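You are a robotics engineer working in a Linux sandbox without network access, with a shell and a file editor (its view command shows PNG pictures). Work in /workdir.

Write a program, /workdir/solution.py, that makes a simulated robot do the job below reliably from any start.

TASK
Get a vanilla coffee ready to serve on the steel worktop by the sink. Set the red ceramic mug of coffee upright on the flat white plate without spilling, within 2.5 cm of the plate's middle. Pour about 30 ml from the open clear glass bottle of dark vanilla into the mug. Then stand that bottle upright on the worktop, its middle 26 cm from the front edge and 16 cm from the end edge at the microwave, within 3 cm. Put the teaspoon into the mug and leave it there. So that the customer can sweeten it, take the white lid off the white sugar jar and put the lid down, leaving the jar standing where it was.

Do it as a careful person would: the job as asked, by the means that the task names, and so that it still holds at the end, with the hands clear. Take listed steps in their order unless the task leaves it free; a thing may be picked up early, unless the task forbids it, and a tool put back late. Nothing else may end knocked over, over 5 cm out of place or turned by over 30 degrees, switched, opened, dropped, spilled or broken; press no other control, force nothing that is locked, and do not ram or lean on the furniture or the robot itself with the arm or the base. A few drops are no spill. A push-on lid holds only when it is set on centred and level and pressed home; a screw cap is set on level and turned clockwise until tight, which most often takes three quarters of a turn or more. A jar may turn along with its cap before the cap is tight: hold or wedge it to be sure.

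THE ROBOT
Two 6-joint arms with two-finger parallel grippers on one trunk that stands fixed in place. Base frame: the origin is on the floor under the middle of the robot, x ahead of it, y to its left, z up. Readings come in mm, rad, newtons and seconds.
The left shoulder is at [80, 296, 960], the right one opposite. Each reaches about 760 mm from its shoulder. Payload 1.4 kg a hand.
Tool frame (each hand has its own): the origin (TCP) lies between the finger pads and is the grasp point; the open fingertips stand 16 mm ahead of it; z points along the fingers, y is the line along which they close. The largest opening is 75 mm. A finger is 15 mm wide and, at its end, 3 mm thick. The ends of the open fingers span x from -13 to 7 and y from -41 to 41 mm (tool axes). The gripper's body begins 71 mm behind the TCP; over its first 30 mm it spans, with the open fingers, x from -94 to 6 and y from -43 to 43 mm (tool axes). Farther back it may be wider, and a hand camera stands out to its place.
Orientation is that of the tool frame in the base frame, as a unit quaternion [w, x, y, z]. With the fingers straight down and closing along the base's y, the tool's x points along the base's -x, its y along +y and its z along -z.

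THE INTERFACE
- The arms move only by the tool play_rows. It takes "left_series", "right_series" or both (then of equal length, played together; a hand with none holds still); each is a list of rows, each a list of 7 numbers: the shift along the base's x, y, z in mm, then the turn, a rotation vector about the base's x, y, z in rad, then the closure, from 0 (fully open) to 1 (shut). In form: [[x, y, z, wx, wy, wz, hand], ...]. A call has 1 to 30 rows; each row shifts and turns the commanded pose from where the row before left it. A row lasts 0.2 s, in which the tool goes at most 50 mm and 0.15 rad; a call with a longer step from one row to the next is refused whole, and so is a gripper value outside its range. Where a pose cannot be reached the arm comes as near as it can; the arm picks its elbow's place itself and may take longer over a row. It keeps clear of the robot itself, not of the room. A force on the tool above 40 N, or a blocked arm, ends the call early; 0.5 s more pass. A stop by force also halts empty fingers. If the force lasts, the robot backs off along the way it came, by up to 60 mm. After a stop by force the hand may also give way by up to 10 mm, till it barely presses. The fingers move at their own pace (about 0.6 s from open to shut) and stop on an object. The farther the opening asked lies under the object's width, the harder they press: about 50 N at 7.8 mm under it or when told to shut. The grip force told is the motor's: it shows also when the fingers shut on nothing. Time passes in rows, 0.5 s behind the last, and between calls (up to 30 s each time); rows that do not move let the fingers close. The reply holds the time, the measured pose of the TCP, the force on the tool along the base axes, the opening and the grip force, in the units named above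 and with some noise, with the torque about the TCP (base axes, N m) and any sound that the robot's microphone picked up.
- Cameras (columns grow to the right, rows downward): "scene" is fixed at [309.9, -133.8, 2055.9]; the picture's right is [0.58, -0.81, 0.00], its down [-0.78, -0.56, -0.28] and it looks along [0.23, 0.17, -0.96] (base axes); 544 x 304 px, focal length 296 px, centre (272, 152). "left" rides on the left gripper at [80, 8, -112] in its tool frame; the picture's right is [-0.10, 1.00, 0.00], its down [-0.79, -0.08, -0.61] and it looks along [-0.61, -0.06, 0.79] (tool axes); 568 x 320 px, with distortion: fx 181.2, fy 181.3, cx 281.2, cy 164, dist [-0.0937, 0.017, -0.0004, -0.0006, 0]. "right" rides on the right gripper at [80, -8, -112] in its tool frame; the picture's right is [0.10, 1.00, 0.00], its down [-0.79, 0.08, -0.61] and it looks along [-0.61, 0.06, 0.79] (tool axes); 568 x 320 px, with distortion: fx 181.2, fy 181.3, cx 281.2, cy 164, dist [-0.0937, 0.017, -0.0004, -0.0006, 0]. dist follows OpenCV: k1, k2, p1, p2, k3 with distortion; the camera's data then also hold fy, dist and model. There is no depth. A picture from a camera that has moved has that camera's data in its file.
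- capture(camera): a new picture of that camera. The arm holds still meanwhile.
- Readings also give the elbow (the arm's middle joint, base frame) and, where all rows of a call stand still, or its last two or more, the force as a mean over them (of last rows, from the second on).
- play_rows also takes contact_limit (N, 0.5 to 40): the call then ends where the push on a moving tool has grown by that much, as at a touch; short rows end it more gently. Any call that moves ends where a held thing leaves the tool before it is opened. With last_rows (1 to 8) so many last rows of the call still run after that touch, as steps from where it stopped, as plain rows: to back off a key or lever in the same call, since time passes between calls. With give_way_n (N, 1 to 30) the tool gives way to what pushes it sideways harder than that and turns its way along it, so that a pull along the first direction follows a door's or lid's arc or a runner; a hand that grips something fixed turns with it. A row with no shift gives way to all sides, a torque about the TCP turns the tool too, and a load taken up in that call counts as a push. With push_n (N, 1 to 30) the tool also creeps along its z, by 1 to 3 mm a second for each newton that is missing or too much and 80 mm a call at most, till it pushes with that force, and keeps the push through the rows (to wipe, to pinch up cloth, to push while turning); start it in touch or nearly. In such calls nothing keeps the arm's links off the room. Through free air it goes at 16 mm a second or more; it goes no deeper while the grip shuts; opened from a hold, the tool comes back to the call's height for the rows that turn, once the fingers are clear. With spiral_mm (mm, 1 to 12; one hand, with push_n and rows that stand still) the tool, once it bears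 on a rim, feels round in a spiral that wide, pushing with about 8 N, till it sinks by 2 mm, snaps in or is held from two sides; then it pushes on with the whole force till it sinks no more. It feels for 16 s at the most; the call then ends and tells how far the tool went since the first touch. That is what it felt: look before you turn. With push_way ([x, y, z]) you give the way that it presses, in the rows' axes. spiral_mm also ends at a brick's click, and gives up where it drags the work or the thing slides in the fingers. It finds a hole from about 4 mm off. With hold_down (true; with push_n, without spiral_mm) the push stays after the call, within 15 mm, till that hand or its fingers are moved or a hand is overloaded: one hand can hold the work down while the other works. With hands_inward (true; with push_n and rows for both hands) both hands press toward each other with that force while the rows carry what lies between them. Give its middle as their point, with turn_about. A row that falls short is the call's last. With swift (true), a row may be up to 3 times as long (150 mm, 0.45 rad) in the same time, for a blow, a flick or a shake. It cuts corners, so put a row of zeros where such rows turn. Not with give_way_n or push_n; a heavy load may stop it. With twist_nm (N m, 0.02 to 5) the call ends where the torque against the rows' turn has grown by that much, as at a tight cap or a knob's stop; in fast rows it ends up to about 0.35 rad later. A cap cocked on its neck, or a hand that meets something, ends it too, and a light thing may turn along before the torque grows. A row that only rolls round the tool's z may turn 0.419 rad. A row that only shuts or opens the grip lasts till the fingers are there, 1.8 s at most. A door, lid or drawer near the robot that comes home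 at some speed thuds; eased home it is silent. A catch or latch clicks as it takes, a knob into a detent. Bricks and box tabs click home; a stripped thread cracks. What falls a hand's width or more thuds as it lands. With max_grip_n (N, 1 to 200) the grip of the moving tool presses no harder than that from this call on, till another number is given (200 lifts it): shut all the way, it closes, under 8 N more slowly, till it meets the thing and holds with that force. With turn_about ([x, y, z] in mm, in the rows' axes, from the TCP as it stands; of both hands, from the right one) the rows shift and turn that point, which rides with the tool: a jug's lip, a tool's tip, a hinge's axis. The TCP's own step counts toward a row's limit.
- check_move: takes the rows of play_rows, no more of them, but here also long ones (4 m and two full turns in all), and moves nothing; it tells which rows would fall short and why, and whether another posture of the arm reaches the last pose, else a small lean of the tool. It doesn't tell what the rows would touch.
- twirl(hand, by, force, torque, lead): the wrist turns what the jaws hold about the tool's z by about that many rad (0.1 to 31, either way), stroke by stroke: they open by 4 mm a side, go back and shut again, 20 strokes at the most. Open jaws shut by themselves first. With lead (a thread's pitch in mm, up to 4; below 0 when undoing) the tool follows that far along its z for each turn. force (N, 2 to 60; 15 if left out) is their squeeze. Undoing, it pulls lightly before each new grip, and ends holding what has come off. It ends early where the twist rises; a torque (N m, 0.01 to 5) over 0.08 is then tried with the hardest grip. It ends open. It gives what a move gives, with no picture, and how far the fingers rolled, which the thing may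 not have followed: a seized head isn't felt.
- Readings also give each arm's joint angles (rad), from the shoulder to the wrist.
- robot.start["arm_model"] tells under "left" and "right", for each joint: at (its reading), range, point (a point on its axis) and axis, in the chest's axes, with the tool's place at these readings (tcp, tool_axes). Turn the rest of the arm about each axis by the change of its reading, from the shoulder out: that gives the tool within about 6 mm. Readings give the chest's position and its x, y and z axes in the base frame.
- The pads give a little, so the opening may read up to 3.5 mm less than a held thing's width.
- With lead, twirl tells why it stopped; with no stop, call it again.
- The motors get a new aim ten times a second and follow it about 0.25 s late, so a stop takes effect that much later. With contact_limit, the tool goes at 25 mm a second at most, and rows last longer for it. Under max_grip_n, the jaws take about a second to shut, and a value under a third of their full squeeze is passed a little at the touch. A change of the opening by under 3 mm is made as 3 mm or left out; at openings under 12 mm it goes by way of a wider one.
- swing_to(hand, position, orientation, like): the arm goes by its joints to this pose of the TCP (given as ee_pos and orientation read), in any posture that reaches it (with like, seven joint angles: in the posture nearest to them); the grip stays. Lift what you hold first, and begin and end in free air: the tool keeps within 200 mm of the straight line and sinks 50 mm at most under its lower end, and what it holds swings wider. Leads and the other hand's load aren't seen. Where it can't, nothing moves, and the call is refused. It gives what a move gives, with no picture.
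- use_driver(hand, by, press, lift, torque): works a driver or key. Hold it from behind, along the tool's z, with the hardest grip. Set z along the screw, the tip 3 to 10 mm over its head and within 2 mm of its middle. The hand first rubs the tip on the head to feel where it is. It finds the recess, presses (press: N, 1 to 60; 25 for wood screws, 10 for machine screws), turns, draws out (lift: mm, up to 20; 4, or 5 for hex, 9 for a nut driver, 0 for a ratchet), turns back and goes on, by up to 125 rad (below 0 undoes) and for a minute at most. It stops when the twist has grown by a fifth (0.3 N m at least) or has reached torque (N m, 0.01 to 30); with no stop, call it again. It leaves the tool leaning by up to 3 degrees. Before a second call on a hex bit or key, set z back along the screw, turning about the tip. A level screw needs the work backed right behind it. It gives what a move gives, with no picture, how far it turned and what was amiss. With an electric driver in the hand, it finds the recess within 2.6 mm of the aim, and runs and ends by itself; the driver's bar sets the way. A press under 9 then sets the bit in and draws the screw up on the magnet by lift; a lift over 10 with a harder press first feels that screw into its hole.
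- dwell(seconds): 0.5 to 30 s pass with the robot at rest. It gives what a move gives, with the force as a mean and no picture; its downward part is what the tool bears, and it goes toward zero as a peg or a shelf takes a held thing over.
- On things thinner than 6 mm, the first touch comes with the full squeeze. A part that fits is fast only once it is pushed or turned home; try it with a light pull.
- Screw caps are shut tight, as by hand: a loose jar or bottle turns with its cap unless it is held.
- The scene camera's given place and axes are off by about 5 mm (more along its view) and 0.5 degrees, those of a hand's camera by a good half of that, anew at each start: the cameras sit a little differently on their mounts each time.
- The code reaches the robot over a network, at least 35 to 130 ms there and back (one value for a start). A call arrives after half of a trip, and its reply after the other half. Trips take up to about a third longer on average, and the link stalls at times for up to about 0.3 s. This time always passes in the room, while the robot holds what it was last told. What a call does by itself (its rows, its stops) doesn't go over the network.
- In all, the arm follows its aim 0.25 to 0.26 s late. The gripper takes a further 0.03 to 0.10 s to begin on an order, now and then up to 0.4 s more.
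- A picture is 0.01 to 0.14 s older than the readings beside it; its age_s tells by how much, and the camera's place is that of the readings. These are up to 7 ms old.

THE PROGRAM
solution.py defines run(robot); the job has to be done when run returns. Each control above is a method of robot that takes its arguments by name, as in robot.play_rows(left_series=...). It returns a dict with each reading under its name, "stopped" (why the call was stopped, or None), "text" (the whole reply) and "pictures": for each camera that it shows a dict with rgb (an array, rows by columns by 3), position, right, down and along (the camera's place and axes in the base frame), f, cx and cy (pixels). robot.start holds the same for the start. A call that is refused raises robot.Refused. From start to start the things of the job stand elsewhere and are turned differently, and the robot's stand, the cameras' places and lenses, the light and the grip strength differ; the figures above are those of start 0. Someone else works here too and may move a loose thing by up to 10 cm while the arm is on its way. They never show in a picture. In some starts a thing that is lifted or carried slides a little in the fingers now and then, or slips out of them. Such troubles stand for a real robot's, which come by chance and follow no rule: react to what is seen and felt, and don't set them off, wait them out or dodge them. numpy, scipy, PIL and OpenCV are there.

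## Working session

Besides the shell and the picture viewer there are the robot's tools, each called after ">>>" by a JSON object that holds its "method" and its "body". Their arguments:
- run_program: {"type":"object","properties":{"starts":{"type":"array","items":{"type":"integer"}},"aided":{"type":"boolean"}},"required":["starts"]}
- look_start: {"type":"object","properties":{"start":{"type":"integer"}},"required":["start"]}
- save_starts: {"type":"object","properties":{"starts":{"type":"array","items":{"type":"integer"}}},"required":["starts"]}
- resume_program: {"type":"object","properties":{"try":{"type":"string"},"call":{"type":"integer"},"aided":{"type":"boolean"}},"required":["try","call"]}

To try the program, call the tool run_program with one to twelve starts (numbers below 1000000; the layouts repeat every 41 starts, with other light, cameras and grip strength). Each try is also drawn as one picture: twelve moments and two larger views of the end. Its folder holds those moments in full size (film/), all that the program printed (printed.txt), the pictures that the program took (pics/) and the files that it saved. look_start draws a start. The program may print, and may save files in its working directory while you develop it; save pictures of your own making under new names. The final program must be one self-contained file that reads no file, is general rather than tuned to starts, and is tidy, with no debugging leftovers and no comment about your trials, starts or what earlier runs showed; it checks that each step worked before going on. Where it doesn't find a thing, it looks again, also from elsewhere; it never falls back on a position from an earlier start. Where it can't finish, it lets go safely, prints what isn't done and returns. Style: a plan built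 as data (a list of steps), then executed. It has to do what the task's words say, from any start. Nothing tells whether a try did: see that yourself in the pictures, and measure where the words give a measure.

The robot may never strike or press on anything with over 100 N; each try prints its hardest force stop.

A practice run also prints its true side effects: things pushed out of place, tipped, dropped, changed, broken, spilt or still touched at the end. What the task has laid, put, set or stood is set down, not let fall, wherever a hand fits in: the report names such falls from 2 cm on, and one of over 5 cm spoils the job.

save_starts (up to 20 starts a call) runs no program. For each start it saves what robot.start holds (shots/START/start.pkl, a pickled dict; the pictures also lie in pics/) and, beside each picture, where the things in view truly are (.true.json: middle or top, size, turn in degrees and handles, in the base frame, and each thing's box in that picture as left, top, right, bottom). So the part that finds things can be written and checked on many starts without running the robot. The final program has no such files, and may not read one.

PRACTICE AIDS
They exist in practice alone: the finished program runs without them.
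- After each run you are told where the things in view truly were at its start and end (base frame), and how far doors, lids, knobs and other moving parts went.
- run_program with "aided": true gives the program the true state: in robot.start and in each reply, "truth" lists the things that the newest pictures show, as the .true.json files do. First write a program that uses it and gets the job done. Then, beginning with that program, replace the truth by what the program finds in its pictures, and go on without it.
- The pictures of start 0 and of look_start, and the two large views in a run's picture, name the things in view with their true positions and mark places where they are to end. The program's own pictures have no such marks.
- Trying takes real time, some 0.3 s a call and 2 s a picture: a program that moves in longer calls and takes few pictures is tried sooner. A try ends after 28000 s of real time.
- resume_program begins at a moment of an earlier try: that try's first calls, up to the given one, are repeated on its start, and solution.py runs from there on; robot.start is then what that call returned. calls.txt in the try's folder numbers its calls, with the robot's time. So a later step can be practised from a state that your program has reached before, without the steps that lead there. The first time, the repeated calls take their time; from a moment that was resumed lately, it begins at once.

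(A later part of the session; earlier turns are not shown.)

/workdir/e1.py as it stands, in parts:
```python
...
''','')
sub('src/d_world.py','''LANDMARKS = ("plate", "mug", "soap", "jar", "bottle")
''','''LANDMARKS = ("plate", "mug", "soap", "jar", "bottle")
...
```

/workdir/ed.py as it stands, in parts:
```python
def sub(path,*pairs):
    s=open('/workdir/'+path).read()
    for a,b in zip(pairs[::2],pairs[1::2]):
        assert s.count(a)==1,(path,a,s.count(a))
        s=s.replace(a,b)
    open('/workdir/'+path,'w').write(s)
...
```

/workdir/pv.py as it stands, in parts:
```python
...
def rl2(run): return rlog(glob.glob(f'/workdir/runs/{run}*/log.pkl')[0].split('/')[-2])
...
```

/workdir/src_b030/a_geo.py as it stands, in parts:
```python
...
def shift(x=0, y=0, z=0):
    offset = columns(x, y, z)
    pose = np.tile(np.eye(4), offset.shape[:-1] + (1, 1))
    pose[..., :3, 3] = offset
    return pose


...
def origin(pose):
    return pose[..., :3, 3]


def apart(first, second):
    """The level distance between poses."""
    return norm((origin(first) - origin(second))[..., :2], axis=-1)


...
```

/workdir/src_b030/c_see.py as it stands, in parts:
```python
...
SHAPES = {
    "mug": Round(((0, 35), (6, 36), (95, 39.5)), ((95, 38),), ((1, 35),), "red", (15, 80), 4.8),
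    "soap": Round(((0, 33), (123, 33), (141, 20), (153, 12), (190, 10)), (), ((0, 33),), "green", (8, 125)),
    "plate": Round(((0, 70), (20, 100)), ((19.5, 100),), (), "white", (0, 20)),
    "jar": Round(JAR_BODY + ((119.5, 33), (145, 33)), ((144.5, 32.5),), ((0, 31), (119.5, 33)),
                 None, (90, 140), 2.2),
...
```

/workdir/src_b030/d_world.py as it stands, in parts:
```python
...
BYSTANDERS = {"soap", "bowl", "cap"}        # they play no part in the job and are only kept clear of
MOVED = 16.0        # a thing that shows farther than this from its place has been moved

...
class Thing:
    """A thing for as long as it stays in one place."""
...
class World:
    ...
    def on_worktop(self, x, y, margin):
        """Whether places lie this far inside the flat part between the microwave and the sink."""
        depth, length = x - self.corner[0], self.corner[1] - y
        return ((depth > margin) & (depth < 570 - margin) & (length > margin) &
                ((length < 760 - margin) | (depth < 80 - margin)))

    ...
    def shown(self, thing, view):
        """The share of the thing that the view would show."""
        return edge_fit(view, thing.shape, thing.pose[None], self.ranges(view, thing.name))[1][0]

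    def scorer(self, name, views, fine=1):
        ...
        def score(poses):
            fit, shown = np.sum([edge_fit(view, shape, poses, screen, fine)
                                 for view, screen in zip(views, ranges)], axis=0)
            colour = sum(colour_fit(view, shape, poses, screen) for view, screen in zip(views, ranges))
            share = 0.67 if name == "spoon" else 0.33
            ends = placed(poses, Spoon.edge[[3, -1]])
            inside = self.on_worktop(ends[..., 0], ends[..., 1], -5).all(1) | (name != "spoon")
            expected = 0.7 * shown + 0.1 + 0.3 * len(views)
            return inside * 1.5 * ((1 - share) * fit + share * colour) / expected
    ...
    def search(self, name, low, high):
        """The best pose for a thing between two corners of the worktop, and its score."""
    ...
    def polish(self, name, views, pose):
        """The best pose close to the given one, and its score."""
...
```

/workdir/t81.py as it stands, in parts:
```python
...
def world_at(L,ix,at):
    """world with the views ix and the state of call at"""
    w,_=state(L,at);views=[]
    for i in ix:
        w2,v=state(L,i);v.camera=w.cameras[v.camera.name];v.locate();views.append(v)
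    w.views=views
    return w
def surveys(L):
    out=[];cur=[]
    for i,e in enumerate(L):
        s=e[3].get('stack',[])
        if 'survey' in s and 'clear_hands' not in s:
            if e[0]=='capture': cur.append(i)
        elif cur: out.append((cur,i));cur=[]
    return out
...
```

View /workdir/v/a.png

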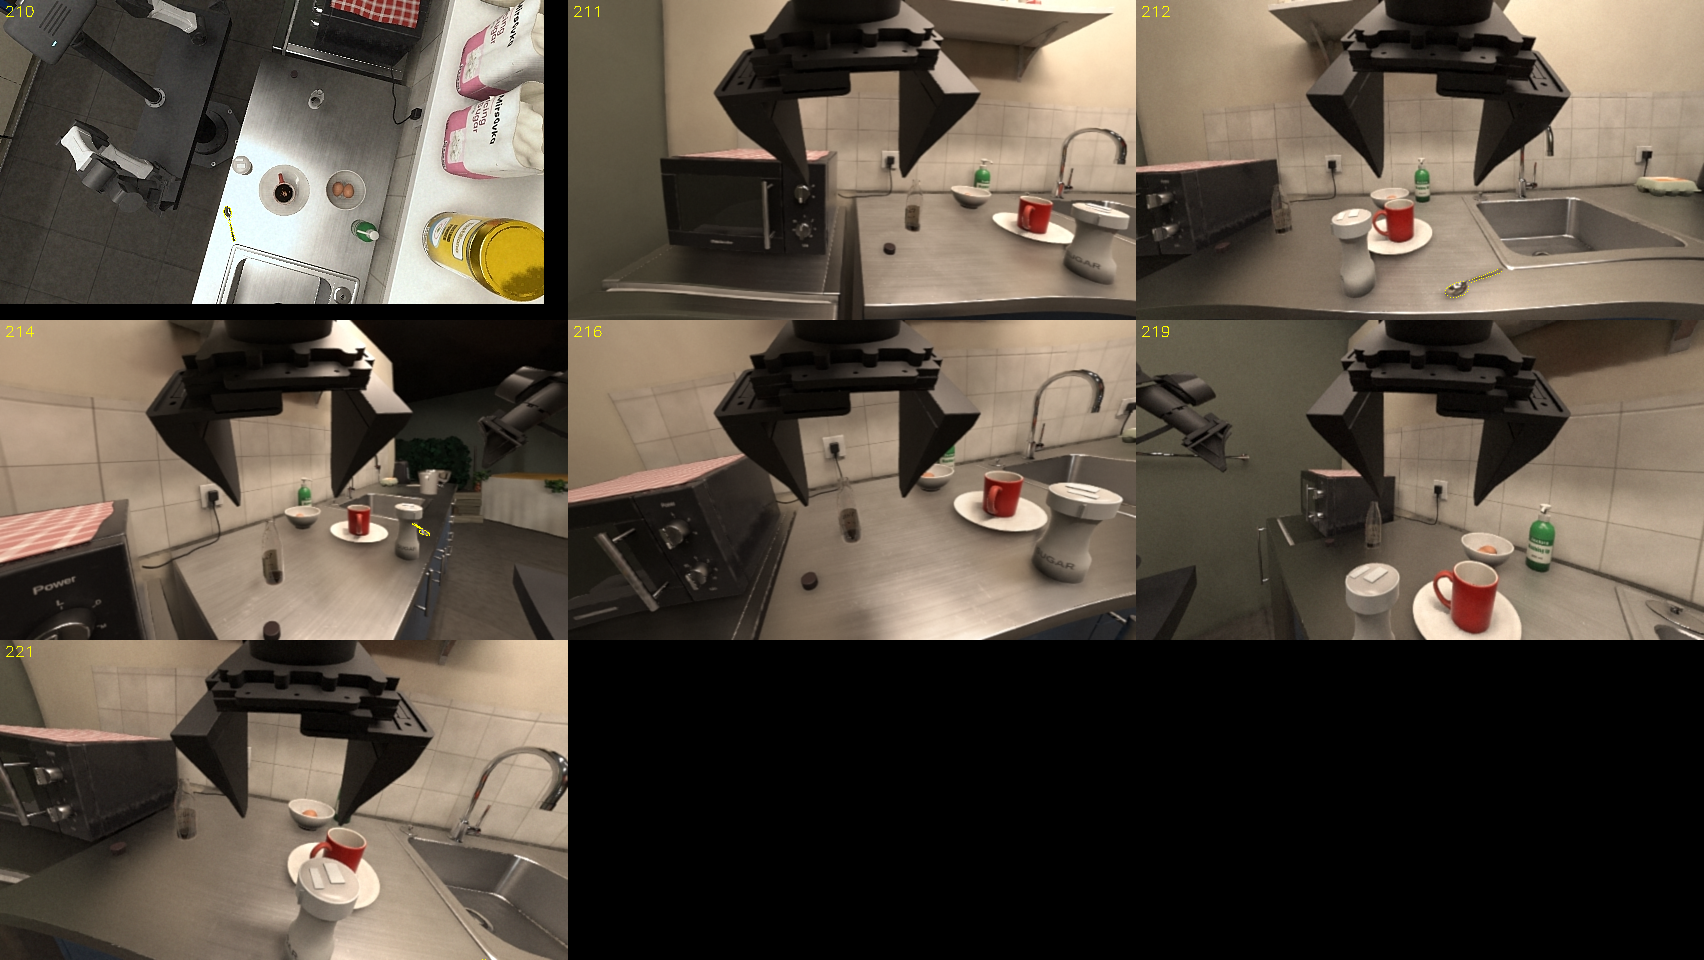

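```bash
cd /workdir && nproc && cat > t82.py <<'EOF'
"""spoon scores in all surveys: python t82.py RUN"""
from t81 import *
import os
def one(r):
    L=rl2(r);out=[]
    for ix,at in surveys(L)[:4]:
        th=L[at][3]['things']
        if 'spoon' not in th or th['spoon'][0][2,2]<.9: continue
        w=world_at(L,ix,at);w.things.pop('spoon');w.things.pop('cap',None)
        lo,hi=w.corner+(0,-850),w.corner+(610,0)
        P,s=w.search('spoon',lo,hi)
        t=Thing('spoon',P);vs=[v for v in w.views if w.shown(t,v)>.5];s2=w.polish('spoon',vs,P)[1] if vs else 0
        w.things['x']=t;t.name='cap';SH=SHAPES['cap'];
        w.things.pop('x')
        sc=w.scorer
        def scorer(name,views,fine=1):
            f=sc(name,views,fine);return lambda poses:f(poses)*(apart(poses@shift(-50),P@shift(-50))>90)
        w.scorer=scorer;Q,q=w.search('spoon',lo,hi);w.scorer=sc
        t=Thing('spoon',Q);vq=[v for v in w.views if w.shown(t,v)>.5];q2=w.polish('spoon',vq,Q)[1] if vq else 0
        c=lambda P:((origin(P)[:2]-w.corner)*(1,-1)).round().astype(int)
        out.append('%s %d n%d best %.2f (%.2f in %d) %s | next %.2f (%.2f in %d) %s'%(r[9:],at,len(ix),s,s2,len(vs),c(P),q,q2,len(vq),c(Q)))
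    return out
if __name__=='__main__':
    from multiprocessing import Pool
    rs=[os.path.basename(r) for b in sys.argv[1:] for r in sorted(glob.glob('runs/%s_*'%b))]
    with Pool(4) as p:
        for o in p.imap(one,rs):
            for l in o: print(l,flush=True)
EOF
python - <<'EOF'
from ed import sub
sub('src/d_world.py','''            inside = self.on_worktop(ends[..., 0], ends[..., 1], -5).all(1) | (name != "spoon")
''','''            inside = self.on_worktop(ends[..., 0], ends[..., 1], OVERHANG).all(1) | (name != "spoon")
''','''MOVED = 16.0 ''','''OVERHANG = np.array([-5, -35])      # the least margins of the spoon's bowl and of its handle's end
MOVED = 16.0 ''')
EOF
export OMP_NUM_THREADS=1 OPENBLAS_NUM_THREADS=1; time python t82.py 028 030 031 032 > v/t82.txt 2>&1; sort -k5 -n v/t82.txt | head -22; echo; sort -t'|' -k2 -r v/t82.txt | head -12; wc -l v/t82.txt
```

```text
2
2075 240 n7 best 0.54 (0.94 in 2) [ 37 670] | next 0.53 (0.54 in 5) [549  47]
1666 16 n7 best 0.55 (0.70 in 3) [ 10 594] | next 0.49 (0.50 in 5) [552  33]
1257 16 n7 best 0.56 (0.62 in 4) [ 53 486] | next 0.53 (0.49 in 6) [147  69]
2075 223 n7 best 0.56 (0.56 in 5) [549  51] | next 0.54 (0.94 in 2) [ 39 669]
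2075 257 n7 best 0.57 (0.56 in 6) [550  46] | next 0.53 (0.92 in 2) [ 38 671]
1257 197 n7 best 0.62 (0.71 in 4) [ 49 487] | next 0.53 (0.50 in 6) [147  67]
1673 203 n7 best 0.63 (0.90 in 3) [ 48 633] | next 0.49 (0.52 in 5) [549  30]
853 155 n7 best 0.63 (0.98 in 2) [ 21 566] | next 0.43 (0.64 in 2) [ 23 564]
2075 16 n7 best 0.64 (0.93 in 3) [ 24 593] | next 0.53 (0.50 in 6) [151  68]
1246 96 n7 best 0.65 (0.69 in 6) [  8 605] | next 0.50 (0.57 in 5) [ 12 597]
853 84 n7 best 0.65 (0.95 in 3) [ 26 569] | next 0.49 (0.54 in 5) [547  33]
1246 16 n7 best 0.66 (0.73 in 5) [ 13 602] | next 0.44 (0.50 in 5) [ 13 598]
1680 16 n7 best 0.66 (0.70 in 5) [  2 561] | next 0.51 (0.56 in 5) [539  42]
1654 16 n7 best 0.69 (0.85 in 4) [ 17 619] | next 0.53 (0.66 in 3) [ 13 615]
853 16 n7 best 0.69 (0.83 in 4) [ 23 569] | next 0.44 (0.46 in 6) [145  70]
1673 16 n7 best 0.70 (0.93 in 3) [ 22 573] | next 0.43 (0.45 in 6) [149  71]
853 52 n7 best 0.70 (0.97 in 3) [ 24 566] | next 0.48 (0.69 in 2) [ 20 564]
1645 194 n7 best 0.71 (0.71 in 7) [ 38 522] | next 0.51 (0.47 in 5) [ 39 519]
1646 16 n7 best 0.71 (0.73 in 6) [  9 325] | next 0.51 (0.57 in 5) [ 11 329]
1678 16 n7 best 0.71 (0.72 in 5) [ 19 457] | next 0.51 (0.67 in 3) [ 15 453]
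2066 16 n7 best 0.72 (0.78 in 5) [ 14 600] | next 0.43 (0.48 in 5) [ 13 596]
1648 16 n7 best 0.73 (0.73 in 7) [ 41 578] | next 0.54 (0.56 in 6) [ 89 812]

1672 16 n7 best 0.90 (0.92 in 6) [106 540] | next 0.68 (0.69 in 5) [105 540]
1262 284 n7 best 0.88 (0.93 in 6) [172 573] | next 0.68 (0.60 in 3) [174 575]
2079 16 n7 best 0.84 (0.84 in 7) [171 432] | next 0.67 (0.64 in 5) [169 435]
1672 16 n7 best 0.89 (0.92 in 6) [107 540] | next 0.66 (0.70 in 5) [107 540]
1262 16 n7 best 0.90 (0.93 in 6) [108 538] | next 0.66 (0.70 in 5) [107 538]
1640 16 n7 best 0.78 (0.78 in 7) [131 442] | next 0.65 (0.76 in 3) [132 443]
1642 16 n7 best 0.79 (0.82 in 6) [129 665] | next 0.62 (0.64 in 5) [129 664]
2068 16 n7 best 0.93 (0.93 in 7) [ 10 642] | next 0.61 (0.59 in 6) [ 13 639]
2073 48 n7 best 0.85 (0.94 in 5) [ 23 359] | next 0.60 (0.62 in 5) [ 26 364]
1262 230 n7 best 0.89 (0.90 in 6) [110 539] | next 0.59 (0.63 in 6) [106 540]
1250 16 n7 best 0.85 (0.89 in 6) [ 81 593] | next 0.59 (0.62 in 5) [ 85 595]
2079 288 n7 best 0.89 (0.89 in 7) [174 432] | next 0.59 (0.60 in 5) [170 436]
85 v/t82.txt
real	3m36.188s
user	5m35.819s
sys	0m9.488s
```

```bash
cd /workdir && wc -l src/*.py && cat src/d_world.py
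```

```text
   189 src/a_geo.py
   203 src/b_arm.py
   394 src/c_see.py
   321 src/d_world.py
   513 src/e_plan.py
   498 src/f_job.py
    48 src/z_dev.py
  2166 total


# ---------------------------------------------------------------- what stands where

# The things in the order in which they are sought, with the least score that counts as seen.
LEAST = {"plate": 0.4, "mug": 0.35, "soap": 0.22, "jar": 0.22, "open jar": 0.2, "bowl": 0.22,
         "bottle": 0.17, "lid": 0.38, "spoon": 0.45, "cap": 0.25}
LANDMARKS = ("plate", "mug", "soap", "jar", "bottle")
BYSTANDERS = {"soap", "bowl", "cap"}        # they play no part in the job and are only kept clear of
OVERHANG = np.array([-5, -35])      # the least margins of the spoon's bowl and of its handle's end
MOVED = 16.0        # a thing that shows farther than this from its place has been moved

# How far a fit may shift and turn a thing, and how thoroughly it is sought.
Leeway = namedtuple("Leeway", "spread turned rounds count")
STANDING = Leeway((5, 5, 5), lambda: np.eye(4), 6, 120)
LYING = Leeway((13, 13, 5, 7), lambda swing: shift(-85) @ turn(2, swing) @ shift(85), 12, 1000)
HANGING = Leeway((13, 13, 13, 5, 5), lambda roll, pitch: turn(0, roll) @ turn(1, pitch), 12, 1000)


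@dataclass(eq=False)
class Thing:
    """A thing for as long as it stays in one place."""
    name: str
    pose: np.ndarray
    seen: bool = False      # whether pictures bear this place out

    @property
    def shape(self):
        return SHAPES[self.name]

    @property
    def middle(self):
        return origin(self.pose @ shift(z=self.shape.height / 2))

    @property
    def upright(self):
        return self.pose[2, 2] > 0.9

    def balls(self):
        return placed(self.pose, self.shape.balls())


class World:
    """Keeps the cameras' errors and the things' places in agreement with the pictures."""

    def __init__(self, robot, arms):
        self.robot, self.arms = robot, arms
        self.cameras = {name: Camera(name, arms.get(name)) for name in ("scene", *arms)}
        self.views = []         # the latest pictures
        self.things = {}        # by name; what a hand holds is not among them
        self.corner = None      # where the worktop's front edge meets its end edge
        self.kept_free = NO_BALLS       # room in which nothing is to be put aside
        self.bare_mug = None    # a view of the mug from before the spoon was taken

    def take(self, camera):
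        picture = self.robot.capture(camera=camera)["pictures"][camera]
        return View(self.cameras[camera], picture, np.vstack([arm.balls() for arm in self.arms.values()]))

    def put(self, name, pose, seen=False):
        self.things[name] = Thing(name, pose, seen)

    def on_worktop(self, x, y, margin):
        """Whether places lie this far inside the flat part between the microwave and the sink."""
        depth, length = x - self.corner[0], self.corner[1] - y
        return ((depth > margin) & (depth < 570 - margin) & (length > margin) &
                ((length < 760 - margin) | (depth < 80 - margin)))

    def find_corner(self):
        front = worktop_edge(self.views, 0, np.arange(200, 700, 2.0), (-400, 200))
        end = worktop_edge(self.views, 1, np.arange(820, 0, -2.0), (front + 10, front + 400))
        self.corner = np.array([front, end])

    def find_all(self, names):
        """Seeks the things all over the worktop, and corrects the cameras by what they show."""
        if "spoon" in self.things:
            self.recheck(self.things["spoon"])
        before, sightings, names = self.things, [], names - ({"spoon"} if self.spoon_is_in() else set())
        self.things = {name: thing for name, thing in before.items() if name not in names}
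        self.adjust([], (4, 3, 2, 1.5, 1, 0.7, 0.5, 0.4))
        self.find_corner()
        for name in (name for name in LEAST if name in names):
            pose, score = self.search(name, self.corner + (0, -850), self.corner + (610, 0))
            if name in before and name != "spoon":
                pose[:3, :3] = before[name].pose[:3, :3]
            self.put(name, pose, score > LEAST[name])
            thing = self.things[name]
            if thing.seen and name in LANDMARKS:
                steps = [(view, self.sight(thing, view)) for view in self.views]
                sightings += [(thing, view, placed(inv(view.pose), thing.middle[None] + step)[0])
                              for view, step in steps if step is not None]
                self.adjust(sightings, (0.5, 0.4, 0.4))
        self.find_corner()
        self.find_handle()

    def adjust(self, sightings, slacks):
        """Corrects the cameras and the things' places together, by robust least squares."""
        cameras = list(self.cameras.values())
        ends = np.cumsum([0] + [len(camera.errors) for camera in cameras])
        slots = {camera: slice(*ends[index:index + 2]) for index, camera in enumerate(cameras)}
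        things = list(dict.fromkeys(thing for thing, _, _ in sightings))
        spread = np.concatenate([camera.spread for camera in cameras] + [np.full(2 * len(things), 15.0)])
        for slack in slacks:
            errors = np.concatenate([camera.errors for camera in cameras] + [np.zeros(2 * len(things))])
            terms = []
            for view in self.views:
                slope = np.zeros((3, len(spread)))
                slope[:, slots[view.camera]] = view.turns
                terms.append((slope, *view.squareness(slack)))
            for thing, view, sighting in sightings:
                ray = view.pose[:3, :3] @ sighting
                slope = np.zeros((3, len(spread)))
                slope[:, slots[view.camera]] = view.shifts + np.radians(np.cross(view.turns.T, ray).T)
                slope[:2, ends[-1] + 2 * things.index(thing):][:, :2] = -np.eye(2)
                miss, firm = origin(view.pose) + ray - thing.middle, firmness(view, thing, ray)
                terms.append((slope, miss, firm / (1 + miss @ firm @ miss / 9)))
            change = -np.linalg.solve(
                np.diag(spread ** -2) + sum(slope.T @ firm @ slope for slope, _, firm in terms),
                errors / spread ** 2 + sum(slope.T @ firm @ miss for slope, miss, firm in terms))
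            for camera in cameras:
                camera.correct(change[slots[camera]])
            for thing, step in zip(things, change[ends[-1]:].reshape(-1, 2)):
                thing.pose = shift(*step) @ thing.pose
            for view in self.views:
                view.locate()

    def shelf(self):
        """Balls along the front of the wall shelf, which can hide the back of the worktop from above."""
        return columns(self.corner[0] + 490, self.corner[1] - np.arange(0, 900, 50), TOP + 750, 100)

    def ranges(self, view, name):
        """The view's range map of the arms, the shelf and all things but the named one."""
        screens = {thing: thing.balls for thing in self.things.values() if thing.name != name}
        screens["shelf"] = self.shelf
        for screen in screens.keys() - view.shadows.keys():
            view.shadows[screen] = view.range_map(screens[screen]())
        shadows = np.min([view.shadows[screen] for screen in screens], axis=0)
        if SHAPES[name].radius < 20:        # a small thing is lost next to a large one's outline
            shadows = cv2.erode(shadows, np.ones((3, 3))) - 60
        return np.minimum(view.screened, shadows)

    def shown(self, thing, view):
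        """The share of the thing that the view would show."""
        return edge_fit(view, thing.shape, thing.pose[None], self.ranges(view, thing.name))[1][0]

    def scorer(self, name, views, fine=1):
        """A function that tells how well the views bear out the thing at each of some poses."""
        shape, ranges = SHAPES[name], [self.ranges(view, name) for view in views]

        def score(poses):
            fit, shown = np.sum([edge_fit(view, shape, poses, screen, fine)
                                 for view, screen in zip(views, ranges)], axis=0)
            colour = sum(colour_fit(view, shape, poses, screen) for view, screen in zip(views, ranges))
            share = 0.67 if name == "spoon" else 0.33
            ends = placed(poses, Spoon.edge[[3, -1]])
            inside = self.on_worktop(ends[..., 0], ends[..., 1], OVERHANG).all(1) | (name != "spoon")
            expected = 0.7 * shown + 0.1 + 0.3 * len(views)
            return inside * 1.5 * ((1 - share) * fit + share * colour) / expected
        return score

    def search(self, name, low, high):
        """The best pose for a thing between two corners of the worktop, and its score."""
        shape, score = SHAPES[name], self.scorer(name, self.views)
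        x, y = combos(*(np.arange(start, end, 6.0) for start, end in zip(low, high)))
        poses, free = shift(x, y, TOP), self.on_worktop(x, y, -5)
        for other in self.things.values():
            distance = apart(poses, other.pose)
            if (name, other.name) == ("mug", "plate"):
                poses[distance < 80, 2, 3] += PLATE_FLOOR
            elif other.name not in (name, "spoon") and other.pose[2, 3] < TOP + 2:
                free &= distance > 0.8 * (shape.radius + other.shape.radius)
        poses = poses[free]
        if shape.colour:
            probe = SPOON_BOWL if name == "spoon" else shape
            colour = sum(colour_fit(view, probe, poses, self.ranges(view, name)) for view in self.views)
            poses = poses[np.argsort(-colour)[:120 if name == "spoon" else 2000]]
        if name == "spoon":
            poses = (poses[:, None] @ turn(2, np.arange(0, 360, 6))).reshape(-1, 4, 4)
        scores = np.concatenate([score(part) for part in np.array_split(poses, len(poses) // 2000 + 1)])
        found, marks = [], poses @ shift(-80 * (name == "spoon"))
        for _ in range(4):
            best = scores.argmax()
            scores[apart(marks, marks[best]) < 20] = -1
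            found.append(self.polish(name, self.views, poses[best]))
        return max(found, key=lambda pair: pair[1])

    def polish(self, name, views, pose):
        """The best pose close to the given one, and its score."""
        score = self.scorer(name, views, 2)

        def moved(trials):
            return shift(*trials.T[:2]) @ pose @ turn(2, trials.T[2] * (name == "spoon"))
        pose = moved(best_fit(lambda trials: score(moved(trials)), [4] * 3, 4, 64))
        return pose, score(pose[None])[0]

    def sight(self, thing, view):
        """The step from the thing's place to where this one view puts it; None if it does not show."""
        if self.shown(thing, view) < 0.55:
            return None
        leeway = LYING if thing.name == "spoon" else STANDING
        return step_to_fit(view, thing.shape, thing.pose, self.ranges(view, thing.name), leeway)

    def held_step(self, arm):
        """How far, in the held thing's frame, the hand's own camera shows its foot off its place."""
        view, pose = self.take(arm.side), arm.held_pose
        ranges = view.range_map(arm_balls(arm.side, arm.joints, arm.opening))
        step = step_to_fit(view, SHAPES[arm.held], pose, ranges, HANGING)
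        return np.zeros(3) if step is None else step @ pose[:3, :3]

    def held_wall(self, arm):
        """The pattern that the held bottle shows to the hand's own camera."""
        return bottle_wall(self.take(arm.side), arm.held_pose @ turn(2, heading(arm.grasp.tool)))

    def close_up(self, thing, view):
        """The thing's pose as the hand with this camera will meet it."""
        step = self.sight(thing, view)
        if step is None:
            if not thing.seen:
                raise Trouble(f"the {thing.name} does not show from close by")
            return thing.pose
        firm = firmness(view, thing, thing.middle - origin(view.pose))
        return shift(*np.linalg.solve(firm + np.eye(3) / 9, firm @ step)) @ thing.pose

    def find_handle(self):
        """Turns the mug to where red stands out from its body."""
        mug, angles = self.things["mug"], np.arange(0, 360, 5)
        votes = 0.15 * cos(angles)
        for view in self.views:
            points = placed(inv(view.pose) @ mug.pose @ turn(2, angles), HANDLE_BALLS[:, :3])
            pixels = view.project(points)
            beside = np.where(view.range_map(mug.balls()) < 1e4, 0, view.screened)
            votes += (sampled(view.colours["red"], *pixels) * view.shows(points, *pixels, beside)).mean(1)
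        votes = ndimage.gaussian_filter1d(votes, 1, mode="wrap")
        mug.pose = mug.pose @ turn(2, angles[votes.argmax()])

    def identify(self, name, names):
        """Which of the names the latest pictures give a thing; it is kept under that one."""
        pose = self.things.pop(name).pose
        name = max(names, key=lambda name: self.polish(name, self.views, pose)[1])
        self.put(name, pose, True)
        return name

    def spoon_is_in(self):
        return "spoon" in self.things and self.things["spoon"].seen and not self.things["spoon"].upright

    def rim_change(self):
        """How much the fixed camera's picture has changed where a spoon would lean on the mug's rim."""
        view = self.latest("scene")
        way, out = np.meshgrid(np.arange(0, 360, 4), np.arange(12, 52, 3))
        cone = columns(out * cos(way), out * sin(way), MUG_RIM + 1.8 * (out - 36))
        points = placed(inv(view.pose), cone + origin(self.things["mug"].pose))
        pixels = view.project(points)
        before, after = (np.log(sampled(one.rgb, *pixels).mean(2) + 30) for one in (self.bare_mug, view))
        change = np.abs(after - before - np.median(after - before))
        return (change * view.shows(points, *pixels, view.screened)).mean(0).max()

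    def recheck(self, thing):
        """Follows a thing by the latest pictures; tells whether it is no longer where it was."""
        if not thing.upright:
            thing.seen = thing.seen or self.rim_change() > 0.3
            return False
        name, place = thing.name, origin(thing.pose)[:2]
        views = [view for view in self.views if self.shown(thing, view) > 0.5]
        if not views:
            return False
        pose, score = self.polish(name, views, thing.pose)
        if score < 1.5 * LEAST[name]:
            elsewhere, better = self.search(name, place - 125, place + 125)
            if better > max(1.3 * score, LEAST[name]):
                pose, score = elsewhere, better
                if name != "spoon":
                    pose[:3, :3] = thing.pose[:3, :3]
        was_seen, thing.seen = thing.seen, score > LEAST[name]
        unmoved = self.scorer(name, views, 2)(thing.pose[None])[0]
        moved = thing.seen and apart(pose, thing.pose) > MOVED and score > 1.3 * unmoved
        if moved or thing.seen and not was_seen:
            self.put(name, pose, True)
        return moved

    def look(self, first="scene", enough=None):
        """Tells whether anything was moved; it stops at a picture that plainly shows the thing named."""
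        self.views = []
        for camera in sorted(self.cameras, key=lambda camera: camera != first):
            self.views.append(self.take(camera))
            if enough and self.plainly_there(self.things[enough], self.views[-1]):
                return False
        moved = [self.recheck(thing) for thing in list(self.things.values()) if thing.name not in BYSTANDERS]
        if "mug" in self.things:
            self.find_handle()
        return any(moved)

    def plainly_there(self, thing, view):
        if any(arm.pins for arm in self.arms.values()):
            return True
        if self.shown(thing, view) < 0.5:
            return False
        pose, score = self.polish(thing.name, [view], thing.pose)
        return score > 1.5 * LEAST[thing.name] and apart(pose, thing.pose) < MOVED

    def latest(self, camera):
        return next(view for view in self.views if view.camera.name == camera)


def step_to_fit(view, shape, pose, ranges, leeway):
    """The step that fits a shape to the view, if any does."""
    def score(trials):
        poses = shift(*trials.T[:3]) @ pose @ leeway.turned(*trials.T[3:])
        fit, shown = edge_fit(view, shape, poses, ranges, 2)
        return (fit / np.maximum(shown, 0.6) + 0.3 * colour_fit(view, shape, poses, ranges)
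                - 0.004 * ((trials / leeway.spread) ** 2).sum(1))
    best = best_fit(score, leeway.spread, leeway.rounds, leeway.count)
    return best[:3] if score(best[None])[0] > 0.3 else None


def firmness(view, thing, ray):
    """How firmly a sighting along this ray fixes a thing: well across the ray, less along it."""
    distance = norm(ray)
    pixel = distance / view.focal[0]
    across = np.hypot(0.5 * pixel, 0.7)
    along = np.hypot(0.5 * pixel / thing.shape.radius, 0.015) * distance
    lengthwise = np.outer(ray, ray) / distance ** 2
    return (np.eye(3) - lengthwise) / across ** 2 + lengthwise / along ** 2
```

```bash
cd /workdir && cat t81.py && cat t82.py && ls runs 2>/dev/null | tail -5; ls
```

```text
from pv import *
def world_at(L,ix,at):
    """world with the views ix and the state of call at"""
    w,_=state(L,at);views=[]
    for i in ix:
        w2,v=state(L,i);v.camera=w.cameras[v.camera.name];v.locate();views.append(v)
    w.views=views
    return w
def surveys(L):
    out=[];cur=[]
    for i,e in enumerate(L):
        s=e[3].get('stack',[])
        if 'survey' in s and 'clear_hands' not in s:
            if e[0]=='capture': cur.append(i)
        elif cur: out.append((cur,i));cur=[]
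    return out
if __name__=='__main__':
    L=rl2('032_start2075');ix,at=surveys(L)[1];print(ix,at)
    w=world_at(L,ix,at);w.things.pop('spoon');cap=w.things.pop('cap');print('cap',origin(cap.pose),cap.seen)
    P=L[210][3]['things']['spoon'][0]
    def show(t,r): print(t,origin(r[0]),bearing(*r[0][:2,0]).round(),'%.2f'%r[1], placed(r[0],Spoon.edge[[-1]]))
    show('polish',w.polish('spoon',w.views,P));show('search',w.search('spoon',w.corner+(0,-850),w.corner+(610,0)))
    on=World.on_worktop;World.on_worktop=lambda s,x,y,m:on(s,x,y,m if m>0 else -40)
    r=w.polish('spoon',w.views,P);show('polish',r);show('search',w.search('spoon',w.corner+(0,-850),w.corner+(610,0)))
    World.on_worktop=on
    w.things['cap']=cap;w.put('spoon',r[0],True)
    use=cache(lambda arm,grasp:dippings(w,arm,grasp)[0].max())
    print([(round(m.max()),a.side,GRASPS['spoon'].index(g)) for m,a,g in takings(w,'spoon')],choose(w,'spoon',use).merit)
    ims=[np.ascontiguousarray(draw(v,[(SHAPES['spoon'],r[0])],scale=1)) for v in w.views]
    cv2.imwrite('v/a.png',mont(ims,3,ix))
"""spoon scores in all surveys: python t82.py RUN"""
from t81 import *
import os
def one(r):
    L=rl2(r);out=[]
    for ix,at in surveys(L)[:4]:
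        th=L[at][3]['things']
        if 'spoon' not in th or th['spoon'][0][2,2]<.9: continue
        w=world_at(L,ix,at);w.things.pop('spoon');w.things.pop('cap',None)
        lo,hi=w.corner+(0,-850),w.corner+(610,0)
        P,s=w.search('spoon',lo,hi)
        t=Thing('spoon',P);vs=[v for v in w.views if w.shown(t,v)>.5];s2=w.polish('spoon',vs,P)[1] if vs else 0
        w.things['x']=t;t.name='cap';SH=SHAPES['cap'];
        w.things.pop('x')
        sc=w.scorer
        def scorer(name,views,fine=1):
            f=sc(name,views,fine);return lambda poses:f(poses)*(apart(poses@shift(-50),P@shift(-50))>90)
        w.scorer=scorer;Q,q=w.search('spoon',lo,hi);w.scorer=sc
        t=Thing('spoon',Q);vq=[v for v in w.views if w.shown(t,v)>.5];q2=w.polish('spoon',vq,Q)[1] if vq else 0
        c=lambda P:((origin(P)[:2]-w.corner)*(1,-1)).round().astype(int)
        out.append('%s %d n%d best %.2f (%.2f in %d) %s | next %.2f (%.2f in %d) %s'%(r[9:],at,len(ix),s,s2,len(vs),c(P),q,q2,len(vq),c(Q)))
    return out
if __name__=='__main__':
    from multiprocessing import Pool
    rs=[os.path.basename(r) for b in sys.argv[1:] for r in sorted(glob.glob('runs/%s_*'%b))]
    with Pool(4) as p:
        for o in p.imap(one,rs):
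            for l in o: print(l,flush=True)
032_start2068
032_start2069
032_start2073
032_start2075
032_start2079
build.sh
crop.py
dbg.py
dbg2.py
dbg3.py
dbg4.py
dv.py
e1.py
e2.py
e3.py
ed.py
ev.py
fit1.py
fit2.py
fit3.py
geo.py
hack_resume.py
k_.py
kin.py
lay.py
loc.py
mont.py
off.py
offall.sh
old
ov.py
pics
pv.py
rl.py
runs
shots
showlog.py
sl.py
solution.py
src
src_b026
src_b028
src_b030
src_ctx7_begin
src_ctx8_begin
src_ctx9_begin
start0
t0.py
t1.py
t10.py
t11.py
t12.py
t13.py
t14.py
t15.py
t16.py
t17.py
t18.py
t19.py
t2.py
t20.py
t21.py
t22.py
t23.py
t24.py
t25.py
t26.py
t27.py
t28.py
t29.py
t2b.py
t3.py
t30.py
t31.py
t32.py
t33.py
t34.py
t35.py
t36.py
t37.py
t38.py
t39.py
t4.py
t40.py
t41.py
t42.py
t43.py
t44.py
t45.py
t46.py
t47.py
t48.py
t49.py
t5.py
t50.py
t51.py
t52.py
t53.py
t54.py
t55.py
t56.py
t57.py
t58.py
t59.py
t6.py
t60.py
t61.py
t62.py
t63.py
t64.py
t65.py
t66.py
t67.py
t68.py
t69.py
t7.py
t70.py
t71.py
t72.py
t73.py
t74.py
t75.py
t76.py
t77.py
t78.py
t79.py
t8.py
t80.py
t81.py
t82.py
t9.py
tr.py
util.py
v
vp.py
walls.pkl
walls2.pkl
x1.py
x2.py
```

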